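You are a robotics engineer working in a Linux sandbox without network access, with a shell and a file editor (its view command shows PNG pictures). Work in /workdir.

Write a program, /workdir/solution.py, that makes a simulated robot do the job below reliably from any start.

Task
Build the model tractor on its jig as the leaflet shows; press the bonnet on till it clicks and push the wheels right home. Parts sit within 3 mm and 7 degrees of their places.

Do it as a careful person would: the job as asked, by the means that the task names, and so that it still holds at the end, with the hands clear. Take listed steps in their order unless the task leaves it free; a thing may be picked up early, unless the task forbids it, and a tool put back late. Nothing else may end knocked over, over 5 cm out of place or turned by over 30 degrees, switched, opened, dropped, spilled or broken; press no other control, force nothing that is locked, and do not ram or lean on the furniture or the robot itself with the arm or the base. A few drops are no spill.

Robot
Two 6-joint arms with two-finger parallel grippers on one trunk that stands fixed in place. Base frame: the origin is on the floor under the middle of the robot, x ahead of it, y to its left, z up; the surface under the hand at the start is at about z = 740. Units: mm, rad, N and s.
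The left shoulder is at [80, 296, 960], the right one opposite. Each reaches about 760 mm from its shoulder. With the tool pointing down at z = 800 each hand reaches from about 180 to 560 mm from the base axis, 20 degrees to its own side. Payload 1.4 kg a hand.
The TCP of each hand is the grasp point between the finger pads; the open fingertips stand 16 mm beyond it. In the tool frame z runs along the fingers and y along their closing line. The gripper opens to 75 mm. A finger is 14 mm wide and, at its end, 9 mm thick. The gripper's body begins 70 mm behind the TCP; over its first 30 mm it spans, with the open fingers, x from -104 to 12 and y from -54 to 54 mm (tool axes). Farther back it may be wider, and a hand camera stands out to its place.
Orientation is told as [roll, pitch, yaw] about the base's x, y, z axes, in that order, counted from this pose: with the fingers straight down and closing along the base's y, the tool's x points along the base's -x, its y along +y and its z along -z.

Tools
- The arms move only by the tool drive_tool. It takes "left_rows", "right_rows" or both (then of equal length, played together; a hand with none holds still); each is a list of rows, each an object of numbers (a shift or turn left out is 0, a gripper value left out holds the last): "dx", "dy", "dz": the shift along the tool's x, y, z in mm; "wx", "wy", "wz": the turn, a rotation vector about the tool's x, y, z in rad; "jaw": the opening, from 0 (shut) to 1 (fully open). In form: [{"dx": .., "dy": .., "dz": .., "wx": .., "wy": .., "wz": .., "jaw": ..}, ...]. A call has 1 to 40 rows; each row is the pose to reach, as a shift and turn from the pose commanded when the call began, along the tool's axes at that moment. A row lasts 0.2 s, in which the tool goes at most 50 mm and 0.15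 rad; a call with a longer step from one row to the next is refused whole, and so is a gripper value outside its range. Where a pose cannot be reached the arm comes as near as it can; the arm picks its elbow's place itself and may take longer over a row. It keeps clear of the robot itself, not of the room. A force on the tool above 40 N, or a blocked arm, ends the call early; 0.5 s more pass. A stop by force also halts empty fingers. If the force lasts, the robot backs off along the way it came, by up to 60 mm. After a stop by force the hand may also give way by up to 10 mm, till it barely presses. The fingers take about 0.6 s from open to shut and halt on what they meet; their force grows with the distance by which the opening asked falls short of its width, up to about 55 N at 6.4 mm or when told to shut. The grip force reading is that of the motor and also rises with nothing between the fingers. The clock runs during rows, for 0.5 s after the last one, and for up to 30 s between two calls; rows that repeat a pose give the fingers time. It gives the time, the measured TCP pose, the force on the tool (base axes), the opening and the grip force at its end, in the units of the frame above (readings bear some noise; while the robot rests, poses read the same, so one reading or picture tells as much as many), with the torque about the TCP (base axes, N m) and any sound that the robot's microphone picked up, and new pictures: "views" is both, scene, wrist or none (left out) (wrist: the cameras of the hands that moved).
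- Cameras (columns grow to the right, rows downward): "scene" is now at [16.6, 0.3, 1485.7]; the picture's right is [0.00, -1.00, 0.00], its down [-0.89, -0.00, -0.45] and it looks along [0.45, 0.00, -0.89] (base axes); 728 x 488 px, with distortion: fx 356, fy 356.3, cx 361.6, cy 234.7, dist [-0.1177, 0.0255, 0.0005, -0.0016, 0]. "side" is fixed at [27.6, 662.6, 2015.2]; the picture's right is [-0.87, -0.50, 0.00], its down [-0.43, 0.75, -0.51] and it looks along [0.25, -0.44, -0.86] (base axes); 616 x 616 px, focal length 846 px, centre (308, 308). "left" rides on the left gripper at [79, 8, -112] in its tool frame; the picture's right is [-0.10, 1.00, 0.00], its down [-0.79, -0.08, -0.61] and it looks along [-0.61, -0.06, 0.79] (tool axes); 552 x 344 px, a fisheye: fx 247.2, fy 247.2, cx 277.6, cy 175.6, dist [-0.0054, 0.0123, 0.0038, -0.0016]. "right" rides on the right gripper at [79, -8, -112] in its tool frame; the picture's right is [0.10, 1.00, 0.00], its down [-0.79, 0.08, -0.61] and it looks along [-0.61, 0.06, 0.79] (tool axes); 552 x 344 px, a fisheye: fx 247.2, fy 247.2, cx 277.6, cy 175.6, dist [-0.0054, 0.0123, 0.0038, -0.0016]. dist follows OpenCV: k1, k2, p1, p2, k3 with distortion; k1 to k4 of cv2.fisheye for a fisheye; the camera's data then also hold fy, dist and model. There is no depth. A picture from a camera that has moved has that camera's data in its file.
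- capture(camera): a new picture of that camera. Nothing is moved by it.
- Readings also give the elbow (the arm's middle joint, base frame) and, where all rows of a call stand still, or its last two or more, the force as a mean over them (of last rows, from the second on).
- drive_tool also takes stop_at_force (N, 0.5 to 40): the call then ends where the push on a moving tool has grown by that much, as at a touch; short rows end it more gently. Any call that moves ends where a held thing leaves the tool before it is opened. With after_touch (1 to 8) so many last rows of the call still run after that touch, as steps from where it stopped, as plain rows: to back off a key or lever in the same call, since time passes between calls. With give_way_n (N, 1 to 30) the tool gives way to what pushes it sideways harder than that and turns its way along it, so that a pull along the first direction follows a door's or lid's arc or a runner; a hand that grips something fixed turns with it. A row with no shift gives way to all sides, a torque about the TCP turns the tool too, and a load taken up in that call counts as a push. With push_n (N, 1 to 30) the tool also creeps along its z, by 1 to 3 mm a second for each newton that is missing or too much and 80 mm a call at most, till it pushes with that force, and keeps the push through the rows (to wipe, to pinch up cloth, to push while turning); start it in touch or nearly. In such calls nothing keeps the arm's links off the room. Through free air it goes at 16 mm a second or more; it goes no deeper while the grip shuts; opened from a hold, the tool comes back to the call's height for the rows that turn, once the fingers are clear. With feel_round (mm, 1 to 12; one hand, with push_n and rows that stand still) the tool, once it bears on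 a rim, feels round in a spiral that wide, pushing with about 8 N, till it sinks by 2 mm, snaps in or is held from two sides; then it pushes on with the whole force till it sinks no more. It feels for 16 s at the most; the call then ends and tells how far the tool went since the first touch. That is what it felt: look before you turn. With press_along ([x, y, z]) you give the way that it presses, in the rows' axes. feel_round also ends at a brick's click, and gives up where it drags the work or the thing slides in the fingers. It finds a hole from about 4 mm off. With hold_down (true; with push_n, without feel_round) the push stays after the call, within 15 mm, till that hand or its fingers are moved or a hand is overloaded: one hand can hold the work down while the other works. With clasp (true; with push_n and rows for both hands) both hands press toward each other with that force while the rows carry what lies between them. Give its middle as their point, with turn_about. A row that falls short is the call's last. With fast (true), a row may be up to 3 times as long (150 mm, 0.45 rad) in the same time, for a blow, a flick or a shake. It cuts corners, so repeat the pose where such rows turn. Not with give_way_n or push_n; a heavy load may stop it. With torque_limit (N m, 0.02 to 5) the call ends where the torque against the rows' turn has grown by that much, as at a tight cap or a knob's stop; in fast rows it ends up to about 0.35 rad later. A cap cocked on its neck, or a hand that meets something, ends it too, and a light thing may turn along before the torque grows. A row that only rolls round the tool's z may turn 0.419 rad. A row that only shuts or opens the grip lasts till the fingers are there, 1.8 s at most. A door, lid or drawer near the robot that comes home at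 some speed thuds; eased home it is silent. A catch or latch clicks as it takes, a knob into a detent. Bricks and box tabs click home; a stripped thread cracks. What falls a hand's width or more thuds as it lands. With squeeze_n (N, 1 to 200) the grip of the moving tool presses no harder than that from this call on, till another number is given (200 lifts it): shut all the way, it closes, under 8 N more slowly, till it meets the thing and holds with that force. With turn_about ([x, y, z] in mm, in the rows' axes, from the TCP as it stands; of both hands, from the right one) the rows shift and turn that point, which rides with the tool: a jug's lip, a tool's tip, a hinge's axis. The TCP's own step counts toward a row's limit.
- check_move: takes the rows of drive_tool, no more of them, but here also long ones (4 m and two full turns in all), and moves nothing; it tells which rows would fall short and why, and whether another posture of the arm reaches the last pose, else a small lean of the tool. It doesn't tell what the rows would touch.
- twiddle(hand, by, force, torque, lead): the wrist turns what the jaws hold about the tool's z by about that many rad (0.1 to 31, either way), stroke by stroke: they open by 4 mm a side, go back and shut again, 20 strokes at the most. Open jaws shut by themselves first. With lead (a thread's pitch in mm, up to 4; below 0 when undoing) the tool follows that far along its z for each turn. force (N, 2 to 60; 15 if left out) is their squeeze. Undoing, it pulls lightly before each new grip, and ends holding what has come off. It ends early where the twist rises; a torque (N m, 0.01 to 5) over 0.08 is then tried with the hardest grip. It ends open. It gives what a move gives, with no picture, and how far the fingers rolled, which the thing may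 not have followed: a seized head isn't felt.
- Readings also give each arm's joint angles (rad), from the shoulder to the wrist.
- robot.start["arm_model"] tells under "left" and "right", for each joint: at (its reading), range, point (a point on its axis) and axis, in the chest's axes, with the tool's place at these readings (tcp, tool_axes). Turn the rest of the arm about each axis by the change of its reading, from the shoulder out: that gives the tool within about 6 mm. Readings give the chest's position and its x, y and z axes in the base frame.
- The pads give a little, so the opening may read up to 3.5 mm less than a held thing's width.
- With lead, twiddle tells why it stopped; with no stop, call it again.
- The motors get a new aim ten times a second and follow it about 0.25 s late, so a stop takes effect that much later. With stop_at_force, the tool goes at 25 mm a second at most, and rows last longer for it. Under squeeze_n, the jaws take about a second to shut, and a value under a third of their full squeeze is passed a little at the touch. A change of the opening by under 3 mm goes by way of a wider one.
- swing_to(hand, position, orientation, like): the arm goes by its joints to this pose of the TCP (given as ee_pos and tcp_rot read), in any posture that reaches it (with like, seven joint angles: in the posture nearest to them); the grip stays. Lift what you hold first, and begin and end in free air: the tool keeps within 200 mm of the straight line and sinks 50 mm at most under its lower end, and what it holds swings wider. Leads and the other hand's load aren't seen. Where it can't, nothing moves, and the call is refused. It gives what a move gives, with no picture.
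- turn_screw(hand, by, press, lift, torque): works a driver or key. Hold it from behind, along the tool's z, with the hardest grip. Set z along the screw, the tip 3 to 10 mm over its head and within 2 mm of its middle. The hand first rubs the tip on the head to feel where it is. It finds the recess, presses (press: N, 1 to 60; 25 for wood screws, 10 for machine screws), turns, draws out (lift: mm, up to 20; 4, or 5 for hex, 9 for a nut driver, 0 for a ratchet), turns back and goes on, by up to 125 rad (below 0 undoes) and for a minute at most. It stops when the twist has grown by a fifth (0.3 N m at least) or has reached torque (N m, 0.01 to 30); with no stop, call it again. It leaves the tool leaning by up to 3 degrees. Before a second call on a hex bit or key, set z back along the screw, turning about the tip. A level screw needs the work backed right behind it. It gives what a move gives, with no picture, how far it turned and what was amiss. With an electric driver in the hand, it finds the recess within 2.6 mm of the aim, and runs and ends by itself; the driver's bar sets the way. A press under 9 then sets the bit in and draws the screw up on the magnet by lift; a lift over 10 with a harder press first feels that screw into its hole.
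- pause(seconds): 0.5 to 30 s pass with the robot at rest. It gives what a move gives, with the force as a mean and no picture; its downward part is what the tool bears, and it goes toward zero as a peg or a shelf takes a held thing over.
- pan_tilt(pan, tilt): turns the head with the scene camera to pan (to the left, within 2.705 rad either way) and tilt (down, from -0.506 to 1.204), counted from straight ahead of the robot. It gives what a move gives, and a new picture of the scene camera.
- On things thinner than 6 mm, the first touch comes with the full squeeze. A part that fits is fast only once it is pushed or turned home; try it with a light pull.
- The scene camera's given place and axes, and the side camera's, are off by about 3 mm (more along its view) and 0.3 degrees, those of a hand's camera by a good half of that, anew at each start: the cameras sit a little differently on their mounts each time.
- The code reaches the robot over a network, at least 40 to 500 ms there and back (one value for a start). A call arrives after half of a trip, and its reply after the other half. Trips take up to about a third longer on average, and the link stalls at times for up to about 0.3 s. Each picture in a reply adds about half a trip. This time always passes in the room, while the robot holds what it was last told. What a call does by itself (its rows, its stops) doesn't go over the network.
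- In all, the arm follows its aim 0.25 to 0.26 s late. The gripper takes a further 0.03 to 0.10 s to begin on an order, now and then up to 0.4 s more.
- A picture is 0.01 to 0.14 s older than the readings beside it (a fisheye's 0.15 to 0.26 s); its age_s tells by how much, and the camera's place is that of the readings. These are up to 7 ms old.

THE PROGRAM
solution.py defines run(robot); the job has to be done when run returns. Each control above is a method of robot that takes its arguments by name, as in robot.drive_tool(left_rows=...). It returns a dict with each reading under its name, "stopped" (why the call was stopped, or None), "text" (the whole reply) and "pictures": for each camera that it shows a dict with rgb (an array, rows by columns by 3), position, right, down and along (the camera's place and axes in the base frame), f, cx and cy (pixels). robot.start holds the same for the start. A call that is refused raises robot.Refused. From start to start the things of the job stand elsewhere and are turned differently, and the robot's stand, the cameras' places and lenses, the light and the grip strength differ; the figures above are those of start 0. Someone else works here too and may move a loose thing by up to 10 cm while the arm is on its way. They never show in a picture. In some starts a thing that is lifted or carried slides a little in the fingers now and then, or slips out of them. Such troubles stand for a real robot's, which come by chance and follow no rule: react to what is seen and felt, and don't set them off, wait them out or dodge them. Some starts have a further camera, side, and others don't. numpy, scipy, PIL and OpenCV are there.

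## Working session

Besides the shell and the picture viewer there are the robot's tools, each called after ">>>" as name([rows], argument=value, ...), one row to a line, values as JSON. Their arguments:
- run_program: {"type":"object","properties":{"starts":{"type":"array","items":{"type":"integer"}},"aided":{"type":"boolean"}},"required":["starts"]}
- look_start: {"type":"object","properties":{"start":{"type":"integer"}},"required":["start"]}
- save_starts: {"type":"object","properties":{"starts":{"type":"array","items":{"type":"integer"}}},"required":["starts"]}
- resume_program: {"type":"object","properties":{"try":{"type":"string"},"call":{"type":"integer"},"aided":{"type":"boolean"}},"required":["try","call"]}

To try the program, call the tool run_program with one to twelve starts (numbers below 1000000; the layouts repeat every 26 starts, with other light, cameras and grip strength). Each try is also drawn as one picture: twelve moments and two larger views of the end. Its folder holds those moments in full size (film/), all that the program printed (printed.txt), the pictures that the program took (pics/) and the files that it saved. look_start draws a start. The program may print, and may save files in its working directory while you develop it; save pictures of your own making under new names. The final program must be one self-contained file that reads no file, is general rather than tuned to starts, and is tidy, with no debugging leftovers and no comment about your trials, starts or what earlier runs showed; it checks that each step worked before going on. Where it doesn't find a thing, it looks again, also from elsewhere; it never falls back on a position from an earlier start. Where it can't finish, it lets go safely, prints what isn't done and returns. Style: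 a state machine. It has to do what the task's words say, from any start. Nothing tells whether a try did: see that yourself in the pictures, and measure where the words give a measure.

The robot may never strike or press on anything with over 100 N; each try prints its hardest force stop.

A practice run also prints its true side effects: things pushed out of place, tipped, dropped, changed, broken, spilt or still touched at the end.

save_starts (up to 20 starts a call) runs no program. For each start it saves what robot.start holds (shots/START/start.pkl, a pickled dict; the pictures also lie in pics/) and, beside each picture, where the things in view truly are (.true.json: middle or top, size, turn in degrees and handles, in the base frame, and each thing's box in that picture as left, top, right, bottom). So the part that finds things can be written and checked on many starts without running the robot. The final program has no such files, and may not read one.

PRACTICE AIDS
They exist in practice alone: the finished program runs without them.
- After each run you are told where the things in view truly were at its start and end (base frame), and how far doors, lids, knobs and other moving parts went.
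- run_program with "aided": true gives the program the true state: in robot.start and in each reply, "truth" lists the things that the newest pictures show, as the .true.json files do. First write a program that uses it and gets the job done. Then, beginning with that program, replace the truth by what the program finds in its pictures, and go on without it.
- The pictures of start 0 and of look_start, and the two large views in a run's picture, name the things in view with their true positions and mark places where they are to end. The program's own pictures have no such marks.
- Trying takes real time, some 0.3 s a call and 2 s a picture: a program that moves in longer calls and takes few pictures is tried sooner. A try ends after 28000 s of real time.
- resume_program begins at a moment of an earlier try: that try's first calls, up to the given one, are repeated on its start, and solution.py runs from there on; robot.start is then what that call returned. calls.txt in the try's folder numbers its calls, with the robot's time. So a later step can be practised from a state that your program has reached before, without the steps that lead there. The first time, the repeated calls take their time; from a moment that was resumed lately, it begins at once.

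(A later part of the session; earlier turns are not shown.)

```bash
cd /workdir; ls; wc -l src/*
```

```text
dev
mont.py
pics
runs
shots
solution.py
src
start0
v
    17 src/00_head.py
   124 src/10_geometry.py
    80 src/20_kinematics.py
    72 src/25_calibration.py
   188 src/30_mat.py
   178 src/40_shape.py
    96 src/45_models.py
    23 src/47_slots.py
   147 src/50_sight.py
   192 src/52_search.py
   104 src/55_world.py
   183 src/60_arm.py
   371 src/65_cell.py
   182 src/68_survey.py
   374 src/70_plan.py
   204 src/80_hands.py
   157 src/85_fitting.py
   244 src/90_job.py
  2936 total
```

```bash
cd /workdir; cat src/80_hands*
```

```text
# ----------------------------------------------------------------------------------------------
# What the hands do with a part
# ----------------------------------------------------------------------------------------------
def held_leeway(arm, shift):
    """A held part can only slide and turn between the pads."""
    R = np.kron(np.eye(2), arm.tool[:3, :3])
    return R @ leeway((shift, 0.5, shift), (0.4, 1.5 * shift, 0.4)) @ R.T


def holds(arm, width):
    """Whether the shut fingers' opening suits a part's width; the pads give a little."""
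    return max(width - 4.5, 0.75) < arm.opening < width + 2


class Hands:
    def __init__(self, cell):
        self.cell = cell

    def reach(self, arm, tool, way_out, length, within=2.0):
        """Brings the tool to a pose in free air."""
        stroke, aim = self.cell.stroke(arm, tool, way_out, length), tool
        for attempt in range(3):
            self.cell.strike(stroke, aim)
            miss = gap(arm.tool, tool)
            note('  reach', miss[:3], np.degrees(miss[3:]))
            if attempt == 0 and size(miss[:3]) < 3 * within:
                arm.learn_lags(stroke.ways)
            if size(miss[:3]) < within:
                return
            aim = nudged(aim, miss * min(0.6 if attempt else 1, 3 * within / size(miss[:3])))
        self.cell.ease(arm)
        if size(miss[:3]) > 2 * within:
            raise Setback(f'the {arm.side} hand does not get to its place')

    def grasp(self, arm, thing, step, doubt):
        """Closes a hand on a part, after a last look at it; gives the part's pose in the tool's frame."""
        cell, grasp, width = self.cell, step.grasp, step.width
        arm.aim = thing.pose @ grasp @ step.lean
        cell.travel(arm, arm.links_for(backed(arm.aim))[0], step.opening)
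        fit = fit_edges(thing.shape, thing.pose, [cell.look(arm)], cell.bodies(thing), doubt)
        note('  refit', show(fit.pose, thing.pose), '%.2f %.0f' % (fit.share, fit.length), cell.robot.file)
        if fit.share < FAIR_SHARE and fit.length > 12:
            thing.examined = False
            raise Setback(f'the {thing.kind} is not where it was')
        tool = fit.pose @ grasp @ step.lean
        thing.place, thing.examined = fit.pose, False
        arm.retreat = SimpleNamespace(tool=backed(tool), opening=step.opening)
        self.reach(arm, tool, -tool[:3, 2], BACK_OFF)
        cell.set_jaws(arm, 0, squeeze_for(thing.kind, width))
        note('  width %.1f of %.1f' % (arm.opening, width), show(arm.tool, tool))
        if not holds(arm, width):
            raise Setback(f'the {arm.side} hand has not got the {thing.kind} as meant')
        meant = inv(arm.tool) @ tool
        return nudged(meant, np.r_[0, -meant[1, 3], 0, np.cross(meant[:3, 1], EY)]) @ inv(grasp)

    def grip(self, thing, step):
        self.cell.park(self.cell.other(step.arm))
        thing.place = step.place
        thing.hold(step.arm, self.grasp(step.arm, thing, step, leeway(0.7, 1)), step.width)

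    def take(self, thing, step):
        cell, arm = self.cell, step.arm
        self.grip(thing, step)
        arm.retreat.tool = shifted(arm.tool, EZ * LIFT)
        cell.slide(arm, arm.retreat.tool)
        self.check_grip(thing)

    def hand_over(self, thing, step):
        cell, giver, taker = self.cell, step.arm, self.cell.other(step.arm)
        cell.park(taker)
        giver.aim = step.tool
        cell.travel(giver, giver.links_for(step.tool)[0])
        self.check_grip(thing)
        grip = self.grasp(taker, thing, step, leeway(2.5, 1))
        opening = open_for(thing.width)
        thing.hold(taker, grip, step.width)
        taker.retreat = None
        cell.set_jaws(giver, opening)
        cell.slide(giver, backed(giver.tool, 45))
        self.check_grip(thing)

    def put_down(self, thing, place):
        cell, arm = self.cell, thing.hand
        cell.park(cell.other(arm))
        arm.aim = place @ inv(thing.grip)
        cell.travel(arm, arm.links_for(shifted(arm.aim, EZ * LIFT))[0])
        self.measure_grip(thing, [cell.look(arm)], True)
        tool = place @ inv(thing.grip)
        cell.press(arm, tool, thing.middle, -1.0 * EZ)
        note('  down', show(arm.tool, tool))
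        self.let_go(thing)

    def nudge(self, thing, step):
        cell, arm = self.cell, step.arm
        cell.park(cell.other(arm))
        arm.aim = step.tool
        cell.travel(arm, arm.links_for(shifted(step.tool, DESCENT * EZ))[0], 0)
        cell.look(arm)
        arm.retreat = SimpleNamespace(tool=arm.tool, opening=0)
        self.reach(arm, step.tool, EZ, DESCENT, 3.0)
        thing.place, thing.examined, thing.overview = step.place, False, None
        cell.slide(arm, shifted(step.tool, step.shift), 4)
        cell.slide(arm, shifted(step.tool, step.shift - 10 * unit(step.shift) + DESCENT * EZ))

    def level(self, bonnet, step):
        """Takes the leaning tractor by its bonnet, draws it against the low side of its jig, and sets it down there."""
        cell, arm = self.cell, step.arm
        cell.park(cell.other(arm))
        low_side, cheek = unit([*cell.lean, 0]), np.array([0, 30, 43.0])
        tool = bonnet.slot.place @ inv(self.grasp(arm, bonnet, step, leeway(0.7, 1)))
        cell.press(arm, shifted(arm.tool, 3 * low_side), cheek, 1.5 * low_side)
        cell.press(arm, shifted(tool, 2.5 * low_side), cheek, -4 * EZ)
        note('  levelled', off(arm.tool, tool))
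        cell.ease(arm)
        cell.place_base(cell.chassis, pose())
        arm.retreat.tool = backed(arm.tool)
        self.draw_back(arm)

    def let_go(self, thing):
        """Opens the fingers and draws them back, so wide and along such a line as leaves them the most room."""
        cell, arm = self.cell, thing.hand
        cell.ease(arm)
        thing.place, thing.hand = thing.pose, None
        spares, slants = np.array(list(product((3.5, SPARE_TO_LEAVE, 13, 19, 26), (0, -0.35, 0.35, -0.8, 0.8)))).T
        openings, steps = open_for(thing.width, spares), np.linspace(0, BACK_OFF, 8)
        tools = arm.tool @ pose(unit(np.outer(slants, EX) - EZ)[:, None] * steps[:, None])
        links = arm.links_along(tools)
        distance, angle = apart(arm.tool_at(links[:, -1]), tools[:, -1])
        room = cell.clearance(arm, links.reshape(-1, 6), cell.obstacles(arm), False, np.repeat(openings, len(steps)))
        room = np.minimum(room.reshape(len(tools), -1), arm.trunk_room(links[:, -1], openings)[:, None] + 3 + BACK_OFF - steps)
        best = np.argmin(np.exp(-room / 3).sum(1) + 0.1 * np.abs(slants) + distance + angle / 4)
        note('  leaves', spares[best], slants[best], room[best])
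        arm.retreat = SimpleNamespace(tool=tools[best, -1], opening=openings[best])
        self.draw_back(arm)

    def draw_back(self, arm):
        retreat, arm.retreat = arm.retreat, None
        if not self.cell.held_by(arm):
            self.cell.set_jaws(arm, retreat.opening)
        self.cell.slide(arm, retreat.tool)

    def withdraw(self, arm):
        """After a setback: takes a hand back into free air, and notes the pose that let it down.
        A bonnet that has clicked is let go, or it would lift the tractor."""
        held = self.cell.held_by(arm)
        if held and arm.opening < max(held.width - 6, 0.75):
            held.drop()
        elif held and held.kind == 'bonnet' and self.cell.latched:
            self.let_go(held)
        if arm.aim is not None:
            arm.letdowns.append(arm.aim)
            arm.aim = None
        if arm.retreat:
            self.draw_back(arm)

    def measure_grip(self, thing, views, wide):
        """Finds how a held part lies between the fingers; gives the share of its edges that were found."""
        arm, others = thing.hand, self.cell.bodies(thing)
        prior = held_leeway(arm, 0.5 if not wide else 1.3 if len(views) == 1 else 2.0)
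        last = arm.tool @ nudged(thing.first_grip, gap(thing.first_grip, thing.grip) * (1, 0.6, 1, 0.6, 1, 0.6))
        down = unit(np.cross(arm.tool[:3, 1], np.cross(-EZ + 0.05 * arm.tool[:3, 2], arm.tool[:3, 1])))
        guesses = [last]
        if wide:
            guesses += [*shifted(last, np.outer((3.5, 7), down)), arm.tool @ thing.first_grip]
        fits = [fit_edges(thing.shape, guess, views, others, prior) for guess in guesses]
        fit = max(fits, key=lambda fit: fit.share - size(gap(thing.pose, fit.pose)[:3]) / 150)
        note('  grip', show(fit.pose, thing.pose), np.array([f.share for f in fits]) * 100, '%.0f' % fit.length, self.cell.robot.file) if wide else 0
        if wide and fit.share < 0.55 and fit.length > 12:
            twisted = self.twisted_fit(thing, views)
            note('  finds', show(twisted.pose, thing.pose), '%.2f > %.2f %.0f %d' % (fit.share, twisted.share, twisted.length, len(views)))
            if twisted.share > max(fit.share + 0.12, FAIR_SHARE + 0.08) and twisted.length > 25:
                fit, thing.first_grip = twisted, inv(arm.tool) @ twisted.pose
        if fit.share >= FAIR_SHARE:
            thing.grip = inv(arm.tool) @ fit.pose
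        return fit.share if fit.length > 12 else FAIR_SHARE

    def twisted_fit(self, thing, views):
        """The best fit of a held part if it has slid or turned far between the pads, or rolled on its edges."""
        pads, others = thing.hand.tool @ pose(9 * EZ), self.cell.bodies(thing)

        def best(changes, prior):
            guesses = pads @ np.array(changes) @ inv(pads) @ thing.pose
            return max((fit_edges(thing.shape, T, views, others, prior) for T in guesses), key=lambda fit: fit.share)

        slid = best([*spin(EY, np.arange(-30, 31, 10)), *pose(6 * np.array([EX, -EX, EZ, -EZ]))],
                    held_leeway(thing.hand, 2.5))
        rolled_over = best([spin(EY, turn) @ spin(axis, roll)
                            for turn, axis, roll in product((-10, 0, 10), (EX, EZ), (-10, 10))], leeway(3, 4))
        rolled_over.share -= 0.07  # it is the less likely
        return max(slid, rolled_over, key=lambda fit: fit.share)

    def finds_grip(self, thing):
        """Looks with both hands for a held part, and tells whether it is known again how that lies."""
        cell, arm = self.cell, thing.hand
        views, pts = [cell.look(arm)], apply(thing.pose, thing.shape.few_points)
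        own = unit(thing.middle - views[0].eye)
        with suppress(Setback):
            views.append(cell.look(cell.go_to_see([cell.other(arm)], pts, cell.bodies(thing),
                                                  lambda d: 2 * np.abs(d @ own), 150, 330)))
        return self.measure_grip(thing, views, True) > FAIR_SHARE

    def check_grip(self, thing):
        if self.measure_grip(thing, [self.cell.look(thing.hand)], True) < FAIR_SHARE:
            raise Setback(f'the {thing.kind} is not in the hand as it should be')
```

```bash
cd /workdir; cat src/60_arm* src/65_cell*
```

```text
# ----------------------------------------------------------------------------------------------
# One arm. Its joints are soft and have friction and backlash, so a command has to lead the wanted
# angle by a lag that depends on the way that the joint goes. "Links" are angles past the backlash.
# ----------------------------------------------------------------------------------------------
FULL_OPENING = 75.0
LEVERS = np.array([450, 450, 380, 230, 200, 110])


class Setback(Exception):
    """A step could not be done as planned."""


class NoWay(Setback):
    """A move was not begun, since the arm could not have made it."""


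def effort(change):
    """About how far (mm) the hand sweeps in a change of the joint angles."""
    return size(change * LEVERS)


class Arm:
    FRICTION = np.array([9.0, 21.0, 16.0, 17.0, 15.0, 15.0]) * 1e-3
    SAG = np.array([0.0, -3.0, -5.0, 1.0, 0.0, 0.0]) * 1e-3
    STIFFNESS = np.array([80.0, 80.0, 80.0, 15.0, 6.0, 5.0]) * 1e3

    def __init__(self, start, side):
        self.side, self.sign = side, 1 if side == 'left' else -1
        self.chain = Chain(start, side)
        self.command = read_pose(start, side)
        self.mount = self.read_mount = inv(self.command) @ camera_pose(start['pictures'][side])
        self.lens = Lens(start['pictures'][side])
        self.home = self.chain.ik(spin(EZ, 16 * self.sign, (300, 370 * self.sign, 1110)) @ spin(EY, -30) @ pose(R=TOOL_DOWN))[0]
        self.calibration = Calibration(self.chain, self.mount, pose())
        self.q = self.chain.ik(self.command)[0]
        self.slack, self.trail, self.letdowns, self.aim, self.retreat = np.zeros(6), [self.home], [], None, None
        self.lags = np.array([self.SAG, self.SAG + self.FRICTION, self.SAG - self.FRICTION])
        self.opening, self.stopped_at = start[side + '_gripper_width'], None

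    @property
    def links(self):
        return self.q - self.calibration.backlash * self.slack

    @property
    def tool(self):
        return self.tool_at(self.links)

    def tool_at(self, links):
        return self.calibration.camera(links, 0)[0] @ inv(self.mount)

    def limbs(self, links, tools):
        """Balls that stand for the forearm and the wrist behind true tool poses."""
        read, axes, points = self.chain.frames(links)
        elbow, wrist, motor = points[..., 2, :], points[..., 3, :], points[..., 4, :] + 22 * axes[..., 4, :]
        return [(LIMB, tools @ inv(read) @ pose(p)) for p in [*np.linspace(elbow, wrist, 5), motor]]

    def bodies(self, links=None, opening=None, finger=FINGER_HULL, palm=PALM_HULL):
        links = self.links if links is None else links
        tools = self.tool_at(links)
        return self.limbs(links, tools) + hand_bodies(tools, self.opening if opening is None else opening, finger, palm)

    def trunk_room(self, links, opening=None):
        """How much nearer the arm may come to the trunk, both as it reads and as it truly is."""
        read = self.chain.fk(links)
        pts = outline_points(self.limbs(links, read)[2:] + hand_bodies(read, self.opening if opening is None else opening))
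        true = apply(inv(self.calibration.from_base) @ self.tool_at(links) @ inv(read), pts)
        return np.minimum(trunk_distance(pts) - 10, trunk_distance(true) - 2).min(-1)

    def links_for(self, tools, rounds=3):
        """Link angles for true tool poses in the board frame, and their margins (rad)."""
        links, margin = self.chain.ik(inv(self.calibration.from_base) @ tools)
        links, margin, tools = links.reshape(-1, 6), np.reshape(margin, -1), np.asarray(tools)
        near = np.nonzero(margin > -0.15)[0]
        for _ in range(rounds if len(near) else 0):
            error = self.chain.fk(links[near]) @ inv(self.tool_at(links[near]))
            links[near], margin[near] = self.chain.ik(error @ tools.reshape(-1, 4, 4)[near])
        return links.reshape(tools.shape[:-2] + (6,)), margin.reshape(tools.shape[:-2])

    def links_along(self, tools):
        """Link angles for the poses of a move; with a joint at its end, the tool turns rather than leave its way."""
        reached = tools
        for _ in range(6):
            links, margin = self.links_for(pose(tools[..., :3, 3], reached[..., :3, :3]))
            if margin.min() > 0.015:
                break
            links = np.clip(links, self.chain.lo + 0.02, self.chain.hi - 0.02)
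            reached = self.tool_at(links)
        return links

    def dislike(self, tools):
        """A price for tool poses like those at which a step has failed."""
        return sum(2.5 * np.exp(-(distance / 40) ** 2 - (angle / 25) ** 2)
                   for distance, angle in (apart(tools, tool) for tool in self.letdowns))

    def read(self, reply, passed=()):
        """Takes in a reading; passed holds the link angles that the arm was led through."""
        q = self.chain.ik(read_pose(reply, self.side))[0]
        self.opening = reply[self.side + '_gripper_width']
        if len(passed):
            steps = np.diff([self.links, *passed], axis=0)
            for step in steps * (np.abs(steps) > 1e-3):
                self.slack = np.clip(self.slack + step / 0.006, -1, 1)
        self.q = q

    def lead(self, ways):
        """By how much the command has to lead joints that go up (1), down (-1) or stay (0)."""
        return self.lags[ways, np.arange(6)]

    def led(self, path):
        """Commands that lead the joints along a path of link angles."""
        ways = [np.zeros(6, int)]
        for step in np.diff([self.links, *path], axis=0):
            ways.append(np.where(np.abs(step) > 3e-4, np.sign(step), ways[-1]).astype(int))
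        return path + self.lead(np.array(ways[1:]))

    def learn_lags(self, ways):
        lag = self.chain.ik(self.command)[0] - self.links
        self.lags[ways, np.arange(6)] += 0.6 * np.clip(lag - self.lead(ways), -0.02, 0.02)

    def bearing(self, point, force):
        """What the commands need on top for the tool to press with a force (N) at a point."""
        _, axes, points = self.chain.frames(self.links)
        to_base = inv(self.calibration.from_base)
        return np.cross(axes, apply(to_base, point) - points) @ (to_base[:3, :3] @ force) / self.STIFFNESS


class Stroke:
    """A short straight move after a run-up of every joint. It ends alike each time, despite their friction."""

    RUN_UP = np.array([16.0, 25.0, 25.0, 30.0, 30.0, 30.0]) * 1e-3

    def __init__(self, arm, goal, way_out, length, room):
        """The run-up is shortened, or a joint that hardly moves gets it from the other side, where room asks for it."""
        line, margin = arm.links_for(shifted(goal, np.outer(np.linspace(length, 0, round(length / 5.3) + 1), way_out)))
        if margin.min() < 0.015:
            raise Setback(f'the {arm.side} hand is at the end of its reach')
        moves = line[-1] - line[0]
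        options = np.array(list(product((1, 0.6, 0.3), *[(1, -1)[:1 + idle] for idle in np.abs(moves) * LEVERS < 2.5])))
        shares, flips = options[:, :1], options[:, 1:]
        ways = np.where(flips * moves > 0, 1, -1)
        starts = line[-1] - ways * np.maximum(shares * self.RUN_UP, flips * np.abs(moves))
        rooms = room(np.vstack([starts, line[0]]), np.vstack([starts - ways * arm.FRICTION, line[0]]))
        best = np.argmin(np.maximum(min(rooms[-1], 8) - rooms[:-1], 0) ** 2 / 12 + 2 * (1 - shares[:, 0]) + 0.3 * (flips < 0).sum(1))
        line = np.where(flips[best] > 0, line, line[-1])
        self.arm, self.goal, self.ways, self.start = arm, goal, ways[best], line[0]
        self.path = np.vstack([line[0] + np.outer((1, 1, 0.6, 0.2), starts[best] - line[0]), line, line[-1], line[-1]])
        self.lags = arm.lead(np.outer([-1, -1] + [1] * (len(self.path) - 2), self.ways))

    def rows(self, aim):
        """Link angles and commands, first for the way back to the start, then for the stroke to end at the aim."""
        change = np.diff(self.arm.links_for(np.array([self.goal, aim]))[0], axis=0)
        links, start = self.arm.links, self.start + change[0]
        back = np.linspace(links, start, 2 + int(apart(*self.arm.chain.fk([links, start]))[0] / 6))[1:]
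        return np.vstack([back, self.path + change]), np.vstack([self.arm.led(back), self.path + self.lags + change])


def paced(arm, path, step):
    """Link angles for rows along a path, at most step mm (or a matching turn) each, slowing at the end."""
    path = np.array([arm.links, *path])
    path = np.vstack([np.linspace(a, b, 1 + int(np.abs(a - b).max() / 0.05), endpoint=False)
                      for a, b in zip(path, path[1:])] + [path[-1]])
    tools = arm.chain.fk(path)
    distance, angle = apart(tools[:-1], tools[1:])
    gone = np.r_[0, np.cumsum(np.maximum(distance, 6 * angle) / step + 1e-9)]
    share = np.linspace(0, 1, int(1.3 * gone[-1]) + 3)[1:]
    share = 0.4 * share + 0.6 * share ** 2 * (3 - 2 * share)
    return np.stack([np.interp(share * gone[-1], gone, column) for column in path.T], 1)


def as_rows(start, poses):
    steps = inv(start) @ np.array(poses)
    return [dict(zip(('dx', 'dy', 'dz', 'wx', 'wy', 'wz'), map(float, row)))
            for row in np.hstack([steps[:, :3, 3], turn_of(steps)])]


def within_row_limits(start, poses):
    out = []
    for T in poses:
        d = gap(start, T)
        count = int(max(size(d[:3]) / 46, size(d[3:]) / 0.14)) + 1
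        out += [nudged(start, d * (i + 1) / count) for i in range(count)]
        start = T
    return out
# ----------------------------------------------------------------------------------------------
# The robot among the things: moves that keep clear of them, and looks at them
# ----------------------------------------------------------------------------------------------
LEVEL = np.array([4.0, 1.5])  # degrees by which the chassis may lean sideways and lengthways


def rolled(degrees):
    """The chassis as it leans over an edge of its jig; the farther it leans, the more it has slid off that edge."""
    edge = pose((14 * np.sign(degrees), 0, 38))
    return shifted(edge @ spin(EY, degrees) @ inv(edge), -EX * degrees * abs(degrees) / 95)


def pitched(degrees):
    """The chassis as it rests with one end on top of the posts that should stand beyond it."""
    edge = pose((0, 58 if degrees < 0 else -70, 38))
    return shifted(edge @ spin(EX, degrees) @ inv(edge), EY * 2.5 * np.sign(degrees))


CHASSIS_LEEWAY = leeway((0.7, 0.7, 0.2), (0.15, 0.2, 0.4))
MISHAPS = ([(rolled(degrees), leeway((1.5, 0.7, 0.6), (0.3, 1.8, 0.5))) for degrees in range(-20, 21, 4) if degrees]
           + [(pitched(degrees), leeway((0.7, 1.5, 0.3), (0.3, 0.4, 0.4))) for degrees in (-4.0, 1.9)])


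def between(A, B, step):
    """Poses on the straight way from A (left out) to B."""
    distance, angle = apart(A, B)
    count = int(max(distance, 3 * angle) / step) + 1
    return nudged(A, np.outer(np.arange(1, count + 1) / count, gap(A, B)))


class Cell:
    def __init__(self, robot):
        self.robot, self.random = robot, np.random.default_rng(1)
        self.arms = [Arm(robot.start, side) for side in ('left', 'right')]
        self.balances = {camera: np.ones(3) for camera in ('left', 'right', 'scene')}
        self.chassis = Thing('chassis', pose())
        self.things = [self.chassis] + [Thing(kind) for kind in MAIN_PAINTS for slot in SLOTS if slot.kind == kind]
        self.views, self.head, self.sound_samples = [], None, []
        self.latched = self.askew = False
        self.set_board(pose((420, 0, 750)))

    def ask(self, control, **arguments):
        """Calls one of the robot's controls, and listens for the bonnet's catch."""
        reply = getattr(self.robot, control)(**arguments)
        for sound in re.findall(r'\b(?:snap|click|pop)', reply['text'].partition('heard')[2]):
            self.latched = sound != 'pop'
        return reply

    def set_board(self, board):
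        self.board = board
        for arm in self.arms:
            arm.calibration.from_base = inv(board)

    def other(self, arm):
        return self.arms[arm is self.arms[0]]

    def thing(self, kind):
        return next(thing for thing in self.things if thing.kind == kind)

    def loose(self):
        return [thing for thing in self.things[1:] if not thing.slot and not thing.hand]

    def missing(self):
        return [thing for thing in self.loose() if thing.place is None]

    def held_by(self, arm):
        return next((thing for thing in self.things if thing.hand is arm), None)

    def free_arms(self):
        return [arm for arm in self.arms if not self.held_by(arm)]

    @property
    def lean(self):
        """By how many degrees the chassis leans to its right and forward."""
        return np.degrees(np.arcsin(self.chassis.pose[:2, 2]))

    @property
    def leans(self):
        return bool((np.abs(self.lean) > LEVEL).any())

    def slot_pose(self, slot):
        """Where a part belongs, and the way that it comes out."""
        base = self.thing(slot.on).pose
        return base @ slot.place, base[:3, :3] @ slot.way_out

    def nearest_seat(self, slot, T):
        """Of the poses, all alike, in which a part sits in a slot: the one that is turned least from T."""
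        seats = self.slot_pose(slot)[0] @ symmetries(slot.kind)
        return seats[apart(seats, T)[1].argmin()]

    def bodies(self, *left_out):
        return FIXTURES + [thing.body for thing in self.things if thing not in left_out and thing.pose is not None]

    def robot_bodies(self, *arms):
        return [body for arm in arms for body in arm.bodies(finger=FINGER, palm=PALM)]

    # -- room to move ---------------------------------------------------------------------------
    def obstacles(self, arm, more=(), left_out=None):
        """What an arm has to keep clear of; more holds bodies of the other arm as it will be later."""
        other = [*self.other(arm).bodies(), *more]
        return Obstacles([*self.bodies(self.held_by(arm), left_out), *other]), Berth(other)

    def clearance(self, arm, links, obstacles, rough=False, opening=None):
        moving, held = arm.bodies(links, opening), self.held_by(arm)
        (things, other_arm), load = obstacles, [(held.shape, moving[-1][1] @ held.grip)] if held else []
        pts = corners(moving + load)
        return np.minimum.reduce([ground_distance(pts).min(-1), furniture_distance(pts).min(-1),
                                  things.distance(moving + load, rough=rough), other_arm.distance(moving)])

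    def vias(self, arm, ends):
        """Postures above and behind the ends of a move, toward home, and some at random."""
        tools = arm.tool_at(ends)
        near, margin = arm.links_for(np.concatenate([shifted(tools, EZ * d) for d in (25, 60, 110)]
                                                    + [backed(tools, d) for d in (30, 80, 150)]
                                                    + [shifted(tools, (d / 6, 0, d)) for d in (60, 130)]), 1)
        folded = [ends + share * (arm.home - ends) * (0, 1, 1, 1, 0, 0) for share in (0.15, 0.3, 0.6, 1.0)]
        drawn = ends[0] + self.random.random((30, 6)) * (ends[1] - ends[0])
        drawn += self.random.random((30, 1)) * (arm.home - drawn) + self.random.normal(0, 0.2, (30, 6))
        return np.clip(np.vstack([near[margin > -0.15], *folded, arm.home, *arm.trail, drawn]),
                       arm.chain.lo + 0.04, arm.chain.hi - 0.04)

    def route(self, arm, goal, opening=None, caution=1.0):
        """Link angles to pass on a clear way to the goal, or None. Away from its ends the way needs more room."""
        ends, obstacles = np.array([arm.links, goal]), self.obstacles(arm)
        room, trunk_room = self.clearance(arm, ends, obstacles, False, opening) * 0.8 - 1.5, arm.trunk_room(ends, opening) - 1

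        def clear(links, rough):
            gone, ample = caution * effort(links[:, None] - ends), (FIELD_RANGE - 2) * caution ** 0.5
            good = self.clearance(arm, links, obstacles, rough, opening) >= np.minimum((room + gone / 6).min(1), ample)
            return good & (arm.trunk_room(links, opening) >= np.minimum((trunk_room + gone / 25).min(1), 14))

        @lru_cache(None)
        def passable(a, b):
            links = np.linspace(nodes[a], nodes[b], 2 + int(lengths[a, b] / 14))
            return clear(links[1::2], True).all() and clear(links, False).all()

        vias = self.vias(arm, ends)
        nodes = np.vstack([ends, vias[clear(vias, True)]])
        lengths = effort(nodes[:, None] - nodes) + 20
        for _ in range(300):
            onward, path = shortest_path(lengths, indices=1, return_predecessors=True)[1], [0]
            if onward[0] < 0:
                break
            while path[-1] != 1:
                path.append(onward[path[-1]])
            blocked = next((edge for edge in zip(path, path[1:]) if not passable(*sorted(edge))), None)
            if blocked is None:
                return list(nodes[path[1:]])
            lengths[blocked] = lengths[blocked[::-1]] = np.inf
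        return None

    # -- moves ----------------------------------------------------------------------------------
    def regain(self, arm):
        """A stop leaves the commanded pose unknown; a swing to where the hand is makes it known again."""
        with suppress(self.robot.Refused):
            if arm.stopped_at:
                place, turn, joints = (list(arm.stopped_at[arm.side + key]) for key in ('_ee_pos', '_tcp_rot', '_joint angles'))
                arm.read(self.ask('swing_to', hand=arm.side, position=place, orientation=turn, like=joints))
                arm.command, arm.stopped_at = read_pose(arm.stopped_at, arm.side), None

    def drive(self, arm, commands, passed=(), opening=None, **limits):
        """Plays commanded poses; passed holds the link angles that they are to bring about."""
        self.regain(arm)
        commands = within_row_limits(arm.command, commands)
        while commands:
            now, commands = commands[:40], commands[40:]
            rows = as_rows(arm.command, now)
            if opening is not None:
                rows[0]['jaw'] = float(np.clip(opening / FULL_OPENING, 0, 1))
            order = {arm.side + '_rows': rows}
            if len(rows) > 2 and 'fall short' in self.ask('check_move', **order)['text']:
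                note('  SHORT', self.robot.last['text'].split('(', 1)[1][:110])
                raise NoWay(f'the {arm.side} arm cannot go that way')
            reply = self.ask('drive_tool', **order, **limits)
            arm.command = now[-1]
            for each in self.arms:
                each.read(reply, passed if each is arm and not commands and not reply['stopped'] else ())
            distance, angle = apart(arm.command, read_pose(reply, arm.side))
            if reply['stopped'] or 'out of reach' in reply['text'] or (not commands and (distance > 45 or angle > 9)):
                for each in self.arms:
                    each.command, each.stopped_at = read_pose(reply, each.side), reply
                    if self.held_by(each) and re.search(f'{each.side} hand.*left the tool', reply['stopped'] or ''):
                        self.held_by(each).drop()
                raise Setback(f"the {arm.side} hand was {reply['stopped'] or 'short of its aim'}")

    def follow(self, arm, path, step, rest=2, opening=None):
        path = paced(arm, path, step)
        commands = arm.chain.fk(arm.led(path))
        self.drive(arm, [*commands] + [commands[-1]] * rest, path, opening)

    def travel(self, arm, goal, opening=None, way=None):
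        for caution in (1, 1, 0.5, 0.25):
            way = way or self.route(arm, goal, opening, caution)
        if way is None:
            raise Setback(f'the {arm.side} hand has no clear way')
        arm.trail, arm.retreat = arm.trail[-10:] + [arm.links, *way[:-1]], None
        self.follow(arm, way, 32, opening=opening)

    def slide(self, arm, tool, step=7):
        """A straight move of the tool."""
        links = arm.links_along(between(arm.tool, tool, 6))
        distance, angle = apart(arm.tool_at(links[-1]), tool)
        if distance > 4 or angle > 8:
            raise Setback(f'the {arm.side} hand is at the end of its reach')
        self.follow(arm, links, step)

    def stroke(self, arm, goal, way_out, length, deeper=0.0):
        """A stroke whose run-up has room, also when it is aimed deeper than the goal."""
        obstacles = self.obstacles(arm)
        onward = np.diff(arm.links_for(shifted(goal, np.outer((0, -deeper), way_out)))[0], axis=0)

        def room(links, commands):
            return np.minimum.reduce([self.clearance(arm, links, obstacles), arm.trunk_room(commands) + 8,
                                      self.clearance(arm, links + onward, obstacles)])

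        return Stroke(arm, goal, way_out, length, room)

    def strike(self, stroke, aim):
        path, commands = stroke.rows(aim)
        self.drive(stroke.arm, stroke.arm.chain.fk(commands), path)

    def press(self, arm, tool, point, force):
        """A straight move of the tool, at whose end it presses with a force for a moment."""
        path = paced(arm, arm.links_for(between(arm.tool, tool, 6))[0], 5)
        path = np.vstack([path, [path[-1]] * 13])
        share = np.interp(np.arange(-len(path), 0), (-15, -11, -6, -1), (0, 1, 1, 0))
        self.drive(arm, arm.chain.fk(arm.led(path) + np.outer(share, arm.bearing(point, force))), path)

    def wiggle(self, arm, tool, way_out):
        """Leans toward poses round one that lies beyond what the tool touches, so that a lead-in can draw a part in."""
        rounds = swung(way_out, np.arange(12) * np.pi / 3, unit(np.cross(way_out, EY))) * np.linspace(1.0, 2.2, 12)[:, None]
        links = arm.links_for(shifted(tool, np.vstack([rounds, (0, 0, 0)])))[0]
        commands = links + arm.lead(np.where(links > arm.links, 1, -1))
        self.drive(arm, arm.chain.fk(np.repeat(commands, 2, 0)))

    def ease(self, arm):
        """Takes the load off the joints."""
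        now, slack = arm.chain.ik(arm.command)[0], arm.links + arm.SAG
        self.drive(arm, arm.chain.fk(np.linspace(now, slack, 3)[1:]))

    def set_jaws(self, arm, opening, squeeze=200):
        self.drive(arm, [arm.command], opening=opening, squeeze_n=squeeze)

    def back_away(self, arm):
        """A short straight move, mostly up and back, along the way that leaves the most room."""
        ways = unit(EZ - arm.tool[:3, 2] + self.random.normal(0, 0.8, (60, 3)))
        paths = arm.links_along(shifted(arm.tool, ways[:, None] * np.linspace(5, 40, 8)[:, None]))
        links = paths.reshape(-1, 6)
        room = np.minimum(self.clearance(arm, links, self.obstacles(arm)), arm.trunk_room(links) + 5)
        self.follow(arm, paths[np.exp(-room / 4).reshape(len(ways), -1).sum(1).argmin()], 7)

    def park(self, *arms):
        """Takes arms home, in an order that leaves each a way."""
        arms = [arm for arm in arms if effort(arm.links - arm.home) > 30]
        while arms:
            arm, way = next(((arm, way) for arm in arms for way in [self.route(arm, arm.home)] if way), (arms[0], None))
            if way is None:
                self.back_away(arm)
            self.travel(arm, arm.home, way=way)
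            arms.remove(arm)

    # -- looks ----------------------------------------------------------------------------------
    def look(self, arm):
        picture = self.ask('capture', camera=arm.side)['pictures'][arm.side]
        calibration = arm.calibration
        arm.q = arm.chain.ik(camera_pose(picture) @ inv(arm.read_mount))[0]
        guess, spread = calibration.camera(arm.q, arm.slack)[0], calibration.spread(arm.q, arm.slack)
        located = locate_camera(picture['rgb'], Lens(picture), guess, spread)
        if located:
            calibration.learn(arm.q, arm.slack, *located)
        view = self.view(arm.side, picture, calibration.camera(arm.q, arm.slack)[0], 1.0 if located else 0.3)
        self.views = self.views[-39:] + [view]
        return view

    def view(self, camera, picture, cam, trust):
        self.balances[camera] = white_balance(picture['rgb'], self.balances[camera])
        return View(picture, cam, self.robot_bodies(*self.arms), self.balances[camera], trust)

    def follow_base(self, base, views):
        """Measures the chassis, or a part that carries another; what is fitted goes along with the chassis."""
        def fit_near(guess, prior):
            self.place_base(base, guess)
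            return fit_edges(base.shape, guess, views, self.bodies(base), prior)

        fit = fit_near(pose(), CHASSIS_LEEWAY) if base is self.chassis else fit_near(base.place, leeway(0.5, 0.4))
        if base is self.chassis and fit.share < 0.52 and fit.length > 12:
            leaning = max((fit_near(*mishap) for mishap in MISHAPS), key=lambda fit: fit.share)
            note('  leaning %.2f %.2f' % (fit.share, leaning.share), show(leaning.pose))
            fit = leaning if leaning.share > max(fit.share + 0.12, FAIR_SHARE) else fit
        self.place_base(base, fit.pose)
        share = fit.share if fit.length > 12 else FAIR_SHARE
        self.askew = share < FAIR_SHARE or self.leans
        return share

    def place_base(self, base, place):
        change = place @ inv(base.place)
        for thing in self.things:
            if thing is base or (thing.slot and base is self.chassis):
                thing.place = rigid(change @ thing.place)

    def tool_turns(self, arm, target, count):
        """Turns of the tool, at random, such as the arm may take near a point."""
        draw, toward = self.random.uniform, apply(self.board, target) - arm.chain.points[0]
        R = (spin(EZ, np.degrees(np.arctan2(toward[1], toward[0])) + draw(-20, 20, count))
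             @ spin(EY, draw(-65, 10, count)) @ spin(EX, draw(-50, 50, count)) @ spin(EZ, draw(-115, 115, count)))
        return pose(R=(inv(self.board) @ R)[:, :3, :3] @ TOOL_DOWN)

    def viewpoints(self, arm, target, near, far, count=2500):
        """Link angles and camera poses, at random, that show a point above the fingers."""
        draw, cams = self.random.uniform, self.tool_turns(arm, target, count) @ arm.mount
        rays = arm.lens.rays(np.stack([draw(100, 455, count), draw(50, 120, count)], 1))
        cams[:, :3, 3] = target - (cams[:, :3, :3] @ rays[..., None])[..., 0] * draw(near, far, (count, 1))
        tools = cams @ inv(arm.mount)
        lowest = 35 if len(arm.calibration.samples) > 1 else 140
        good = (arm.chain.ik(self.board @ tools)[1] > 0.15) & (tools[:, 2, 3] > lowest) & (cams[:, 2, 3] > 70)
        if not good.any():
            return np.zeros((0, 6)), cams[good]
        links, margin = arm.links_for(tools[good], 1)
        return links[margin > 0.1], cams[good][margin > 0.1]

    def go_to_see(self, arms, pts, hidden_by, price, near=150, far=270, keep_off=()):
        """Takes one of the arms to where some points show best; price rates the directions of view."""
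        target, choices = pts.mean(0), []
        for arm in arms:
            links, cams = self.viewpoints(arm, target, near, far)
            sight = target - cams[:, :3, 3]
            marks = in_frame(arm.lens, apply(inv(cams), MAT_MARKS), 10)
            mat = (marks[1] & (marks[0][..., 1] < 170) & (size(MAT_MARKS - cams[:, None, :3, 3]) < 380)).sum(1)
            costs = (price(unit(sight)) + size(sight) / 100 + effort(links - arm.links) / 1200
                     + np.maximum(12 - mat, 0) / 4)
            best, obstacles = np.argsort(costs), self.obstacles(arm, keep_off)
            for rough, kept in ((True, 40), (False, 25)):
                best = best[self.clearance(arm, links[best], obstacles, rough) > 18][:kept] if len(best) else best
            best = best[arm.trunk_room(links[best]) > 15] if len(best) else best
            bodies = hidden_by + self.robot_bodies(self.other(arm))
            for i in best:
                d = pts - cams[i, :3, 3]
                own = hand_bodies(cams[i] @ inv(arm.mount), arm.opening, FINGER, PALM)
                shown = in_frame(arm.lens, apply(inv(cams[i]), pts), 12)[1]
                shown &= reach_along(bodies + own, cams[i, :3, 3], unit(d)) > size(d) - 1
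                choices.append((costs[i] + 4 * (1 - shown.mean()), arm, links[i]))
        for _, arm, links in sorted(choices, key=lambda choice: choice[0])[:8]:
            way = self.route(arm, links)
            if way:
                with suppress(NoWay):
                    self.travel(arm, links, way=way)
                    return arm
        raise Setback('no hand can look there')

    def look_from_head(self):
        picture = self.ask('capture', camera='scene')['pictures']['scene']
        board = find_board(picture, self.board[2, 3])
        guess = inv(self.board if board is None else board) @ camera_pose(picture)
        located = locate_head(picture, guess)
        if located is not None:
            self.follow_board(located)
        return self.view('scene', picture, guess if located is None else located, 0.3)

    def follow_board(self, head):
        """Notices from the head's pose in the board frame whether the board has slid, and allows for it."""
        if self.head is None:
            self.head = head
        slide = gap(pose(), head @ inv(self.head)) * (1, 1, 0, 0, 0, 1)
        note('  board', slide[:2], '%.2f' % np.degrees(slide[5]))
        if size(slide[:2]) + 150 * abs(slide[5]) > 1.5:
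            self.head, slide = head, nudged(pose(), slide)
            self.set_board(self.board @ inv(slide))
            for arm, samples in zip(self.arms, self.sound_samples):
                if samples:
                    arm.calibration.refit([(q, slack, slide @ cam, weight) for q, slack, cam, weight in samples])
        self.sound_samples = [arm.calibration.samples for arm in self.arms]
```

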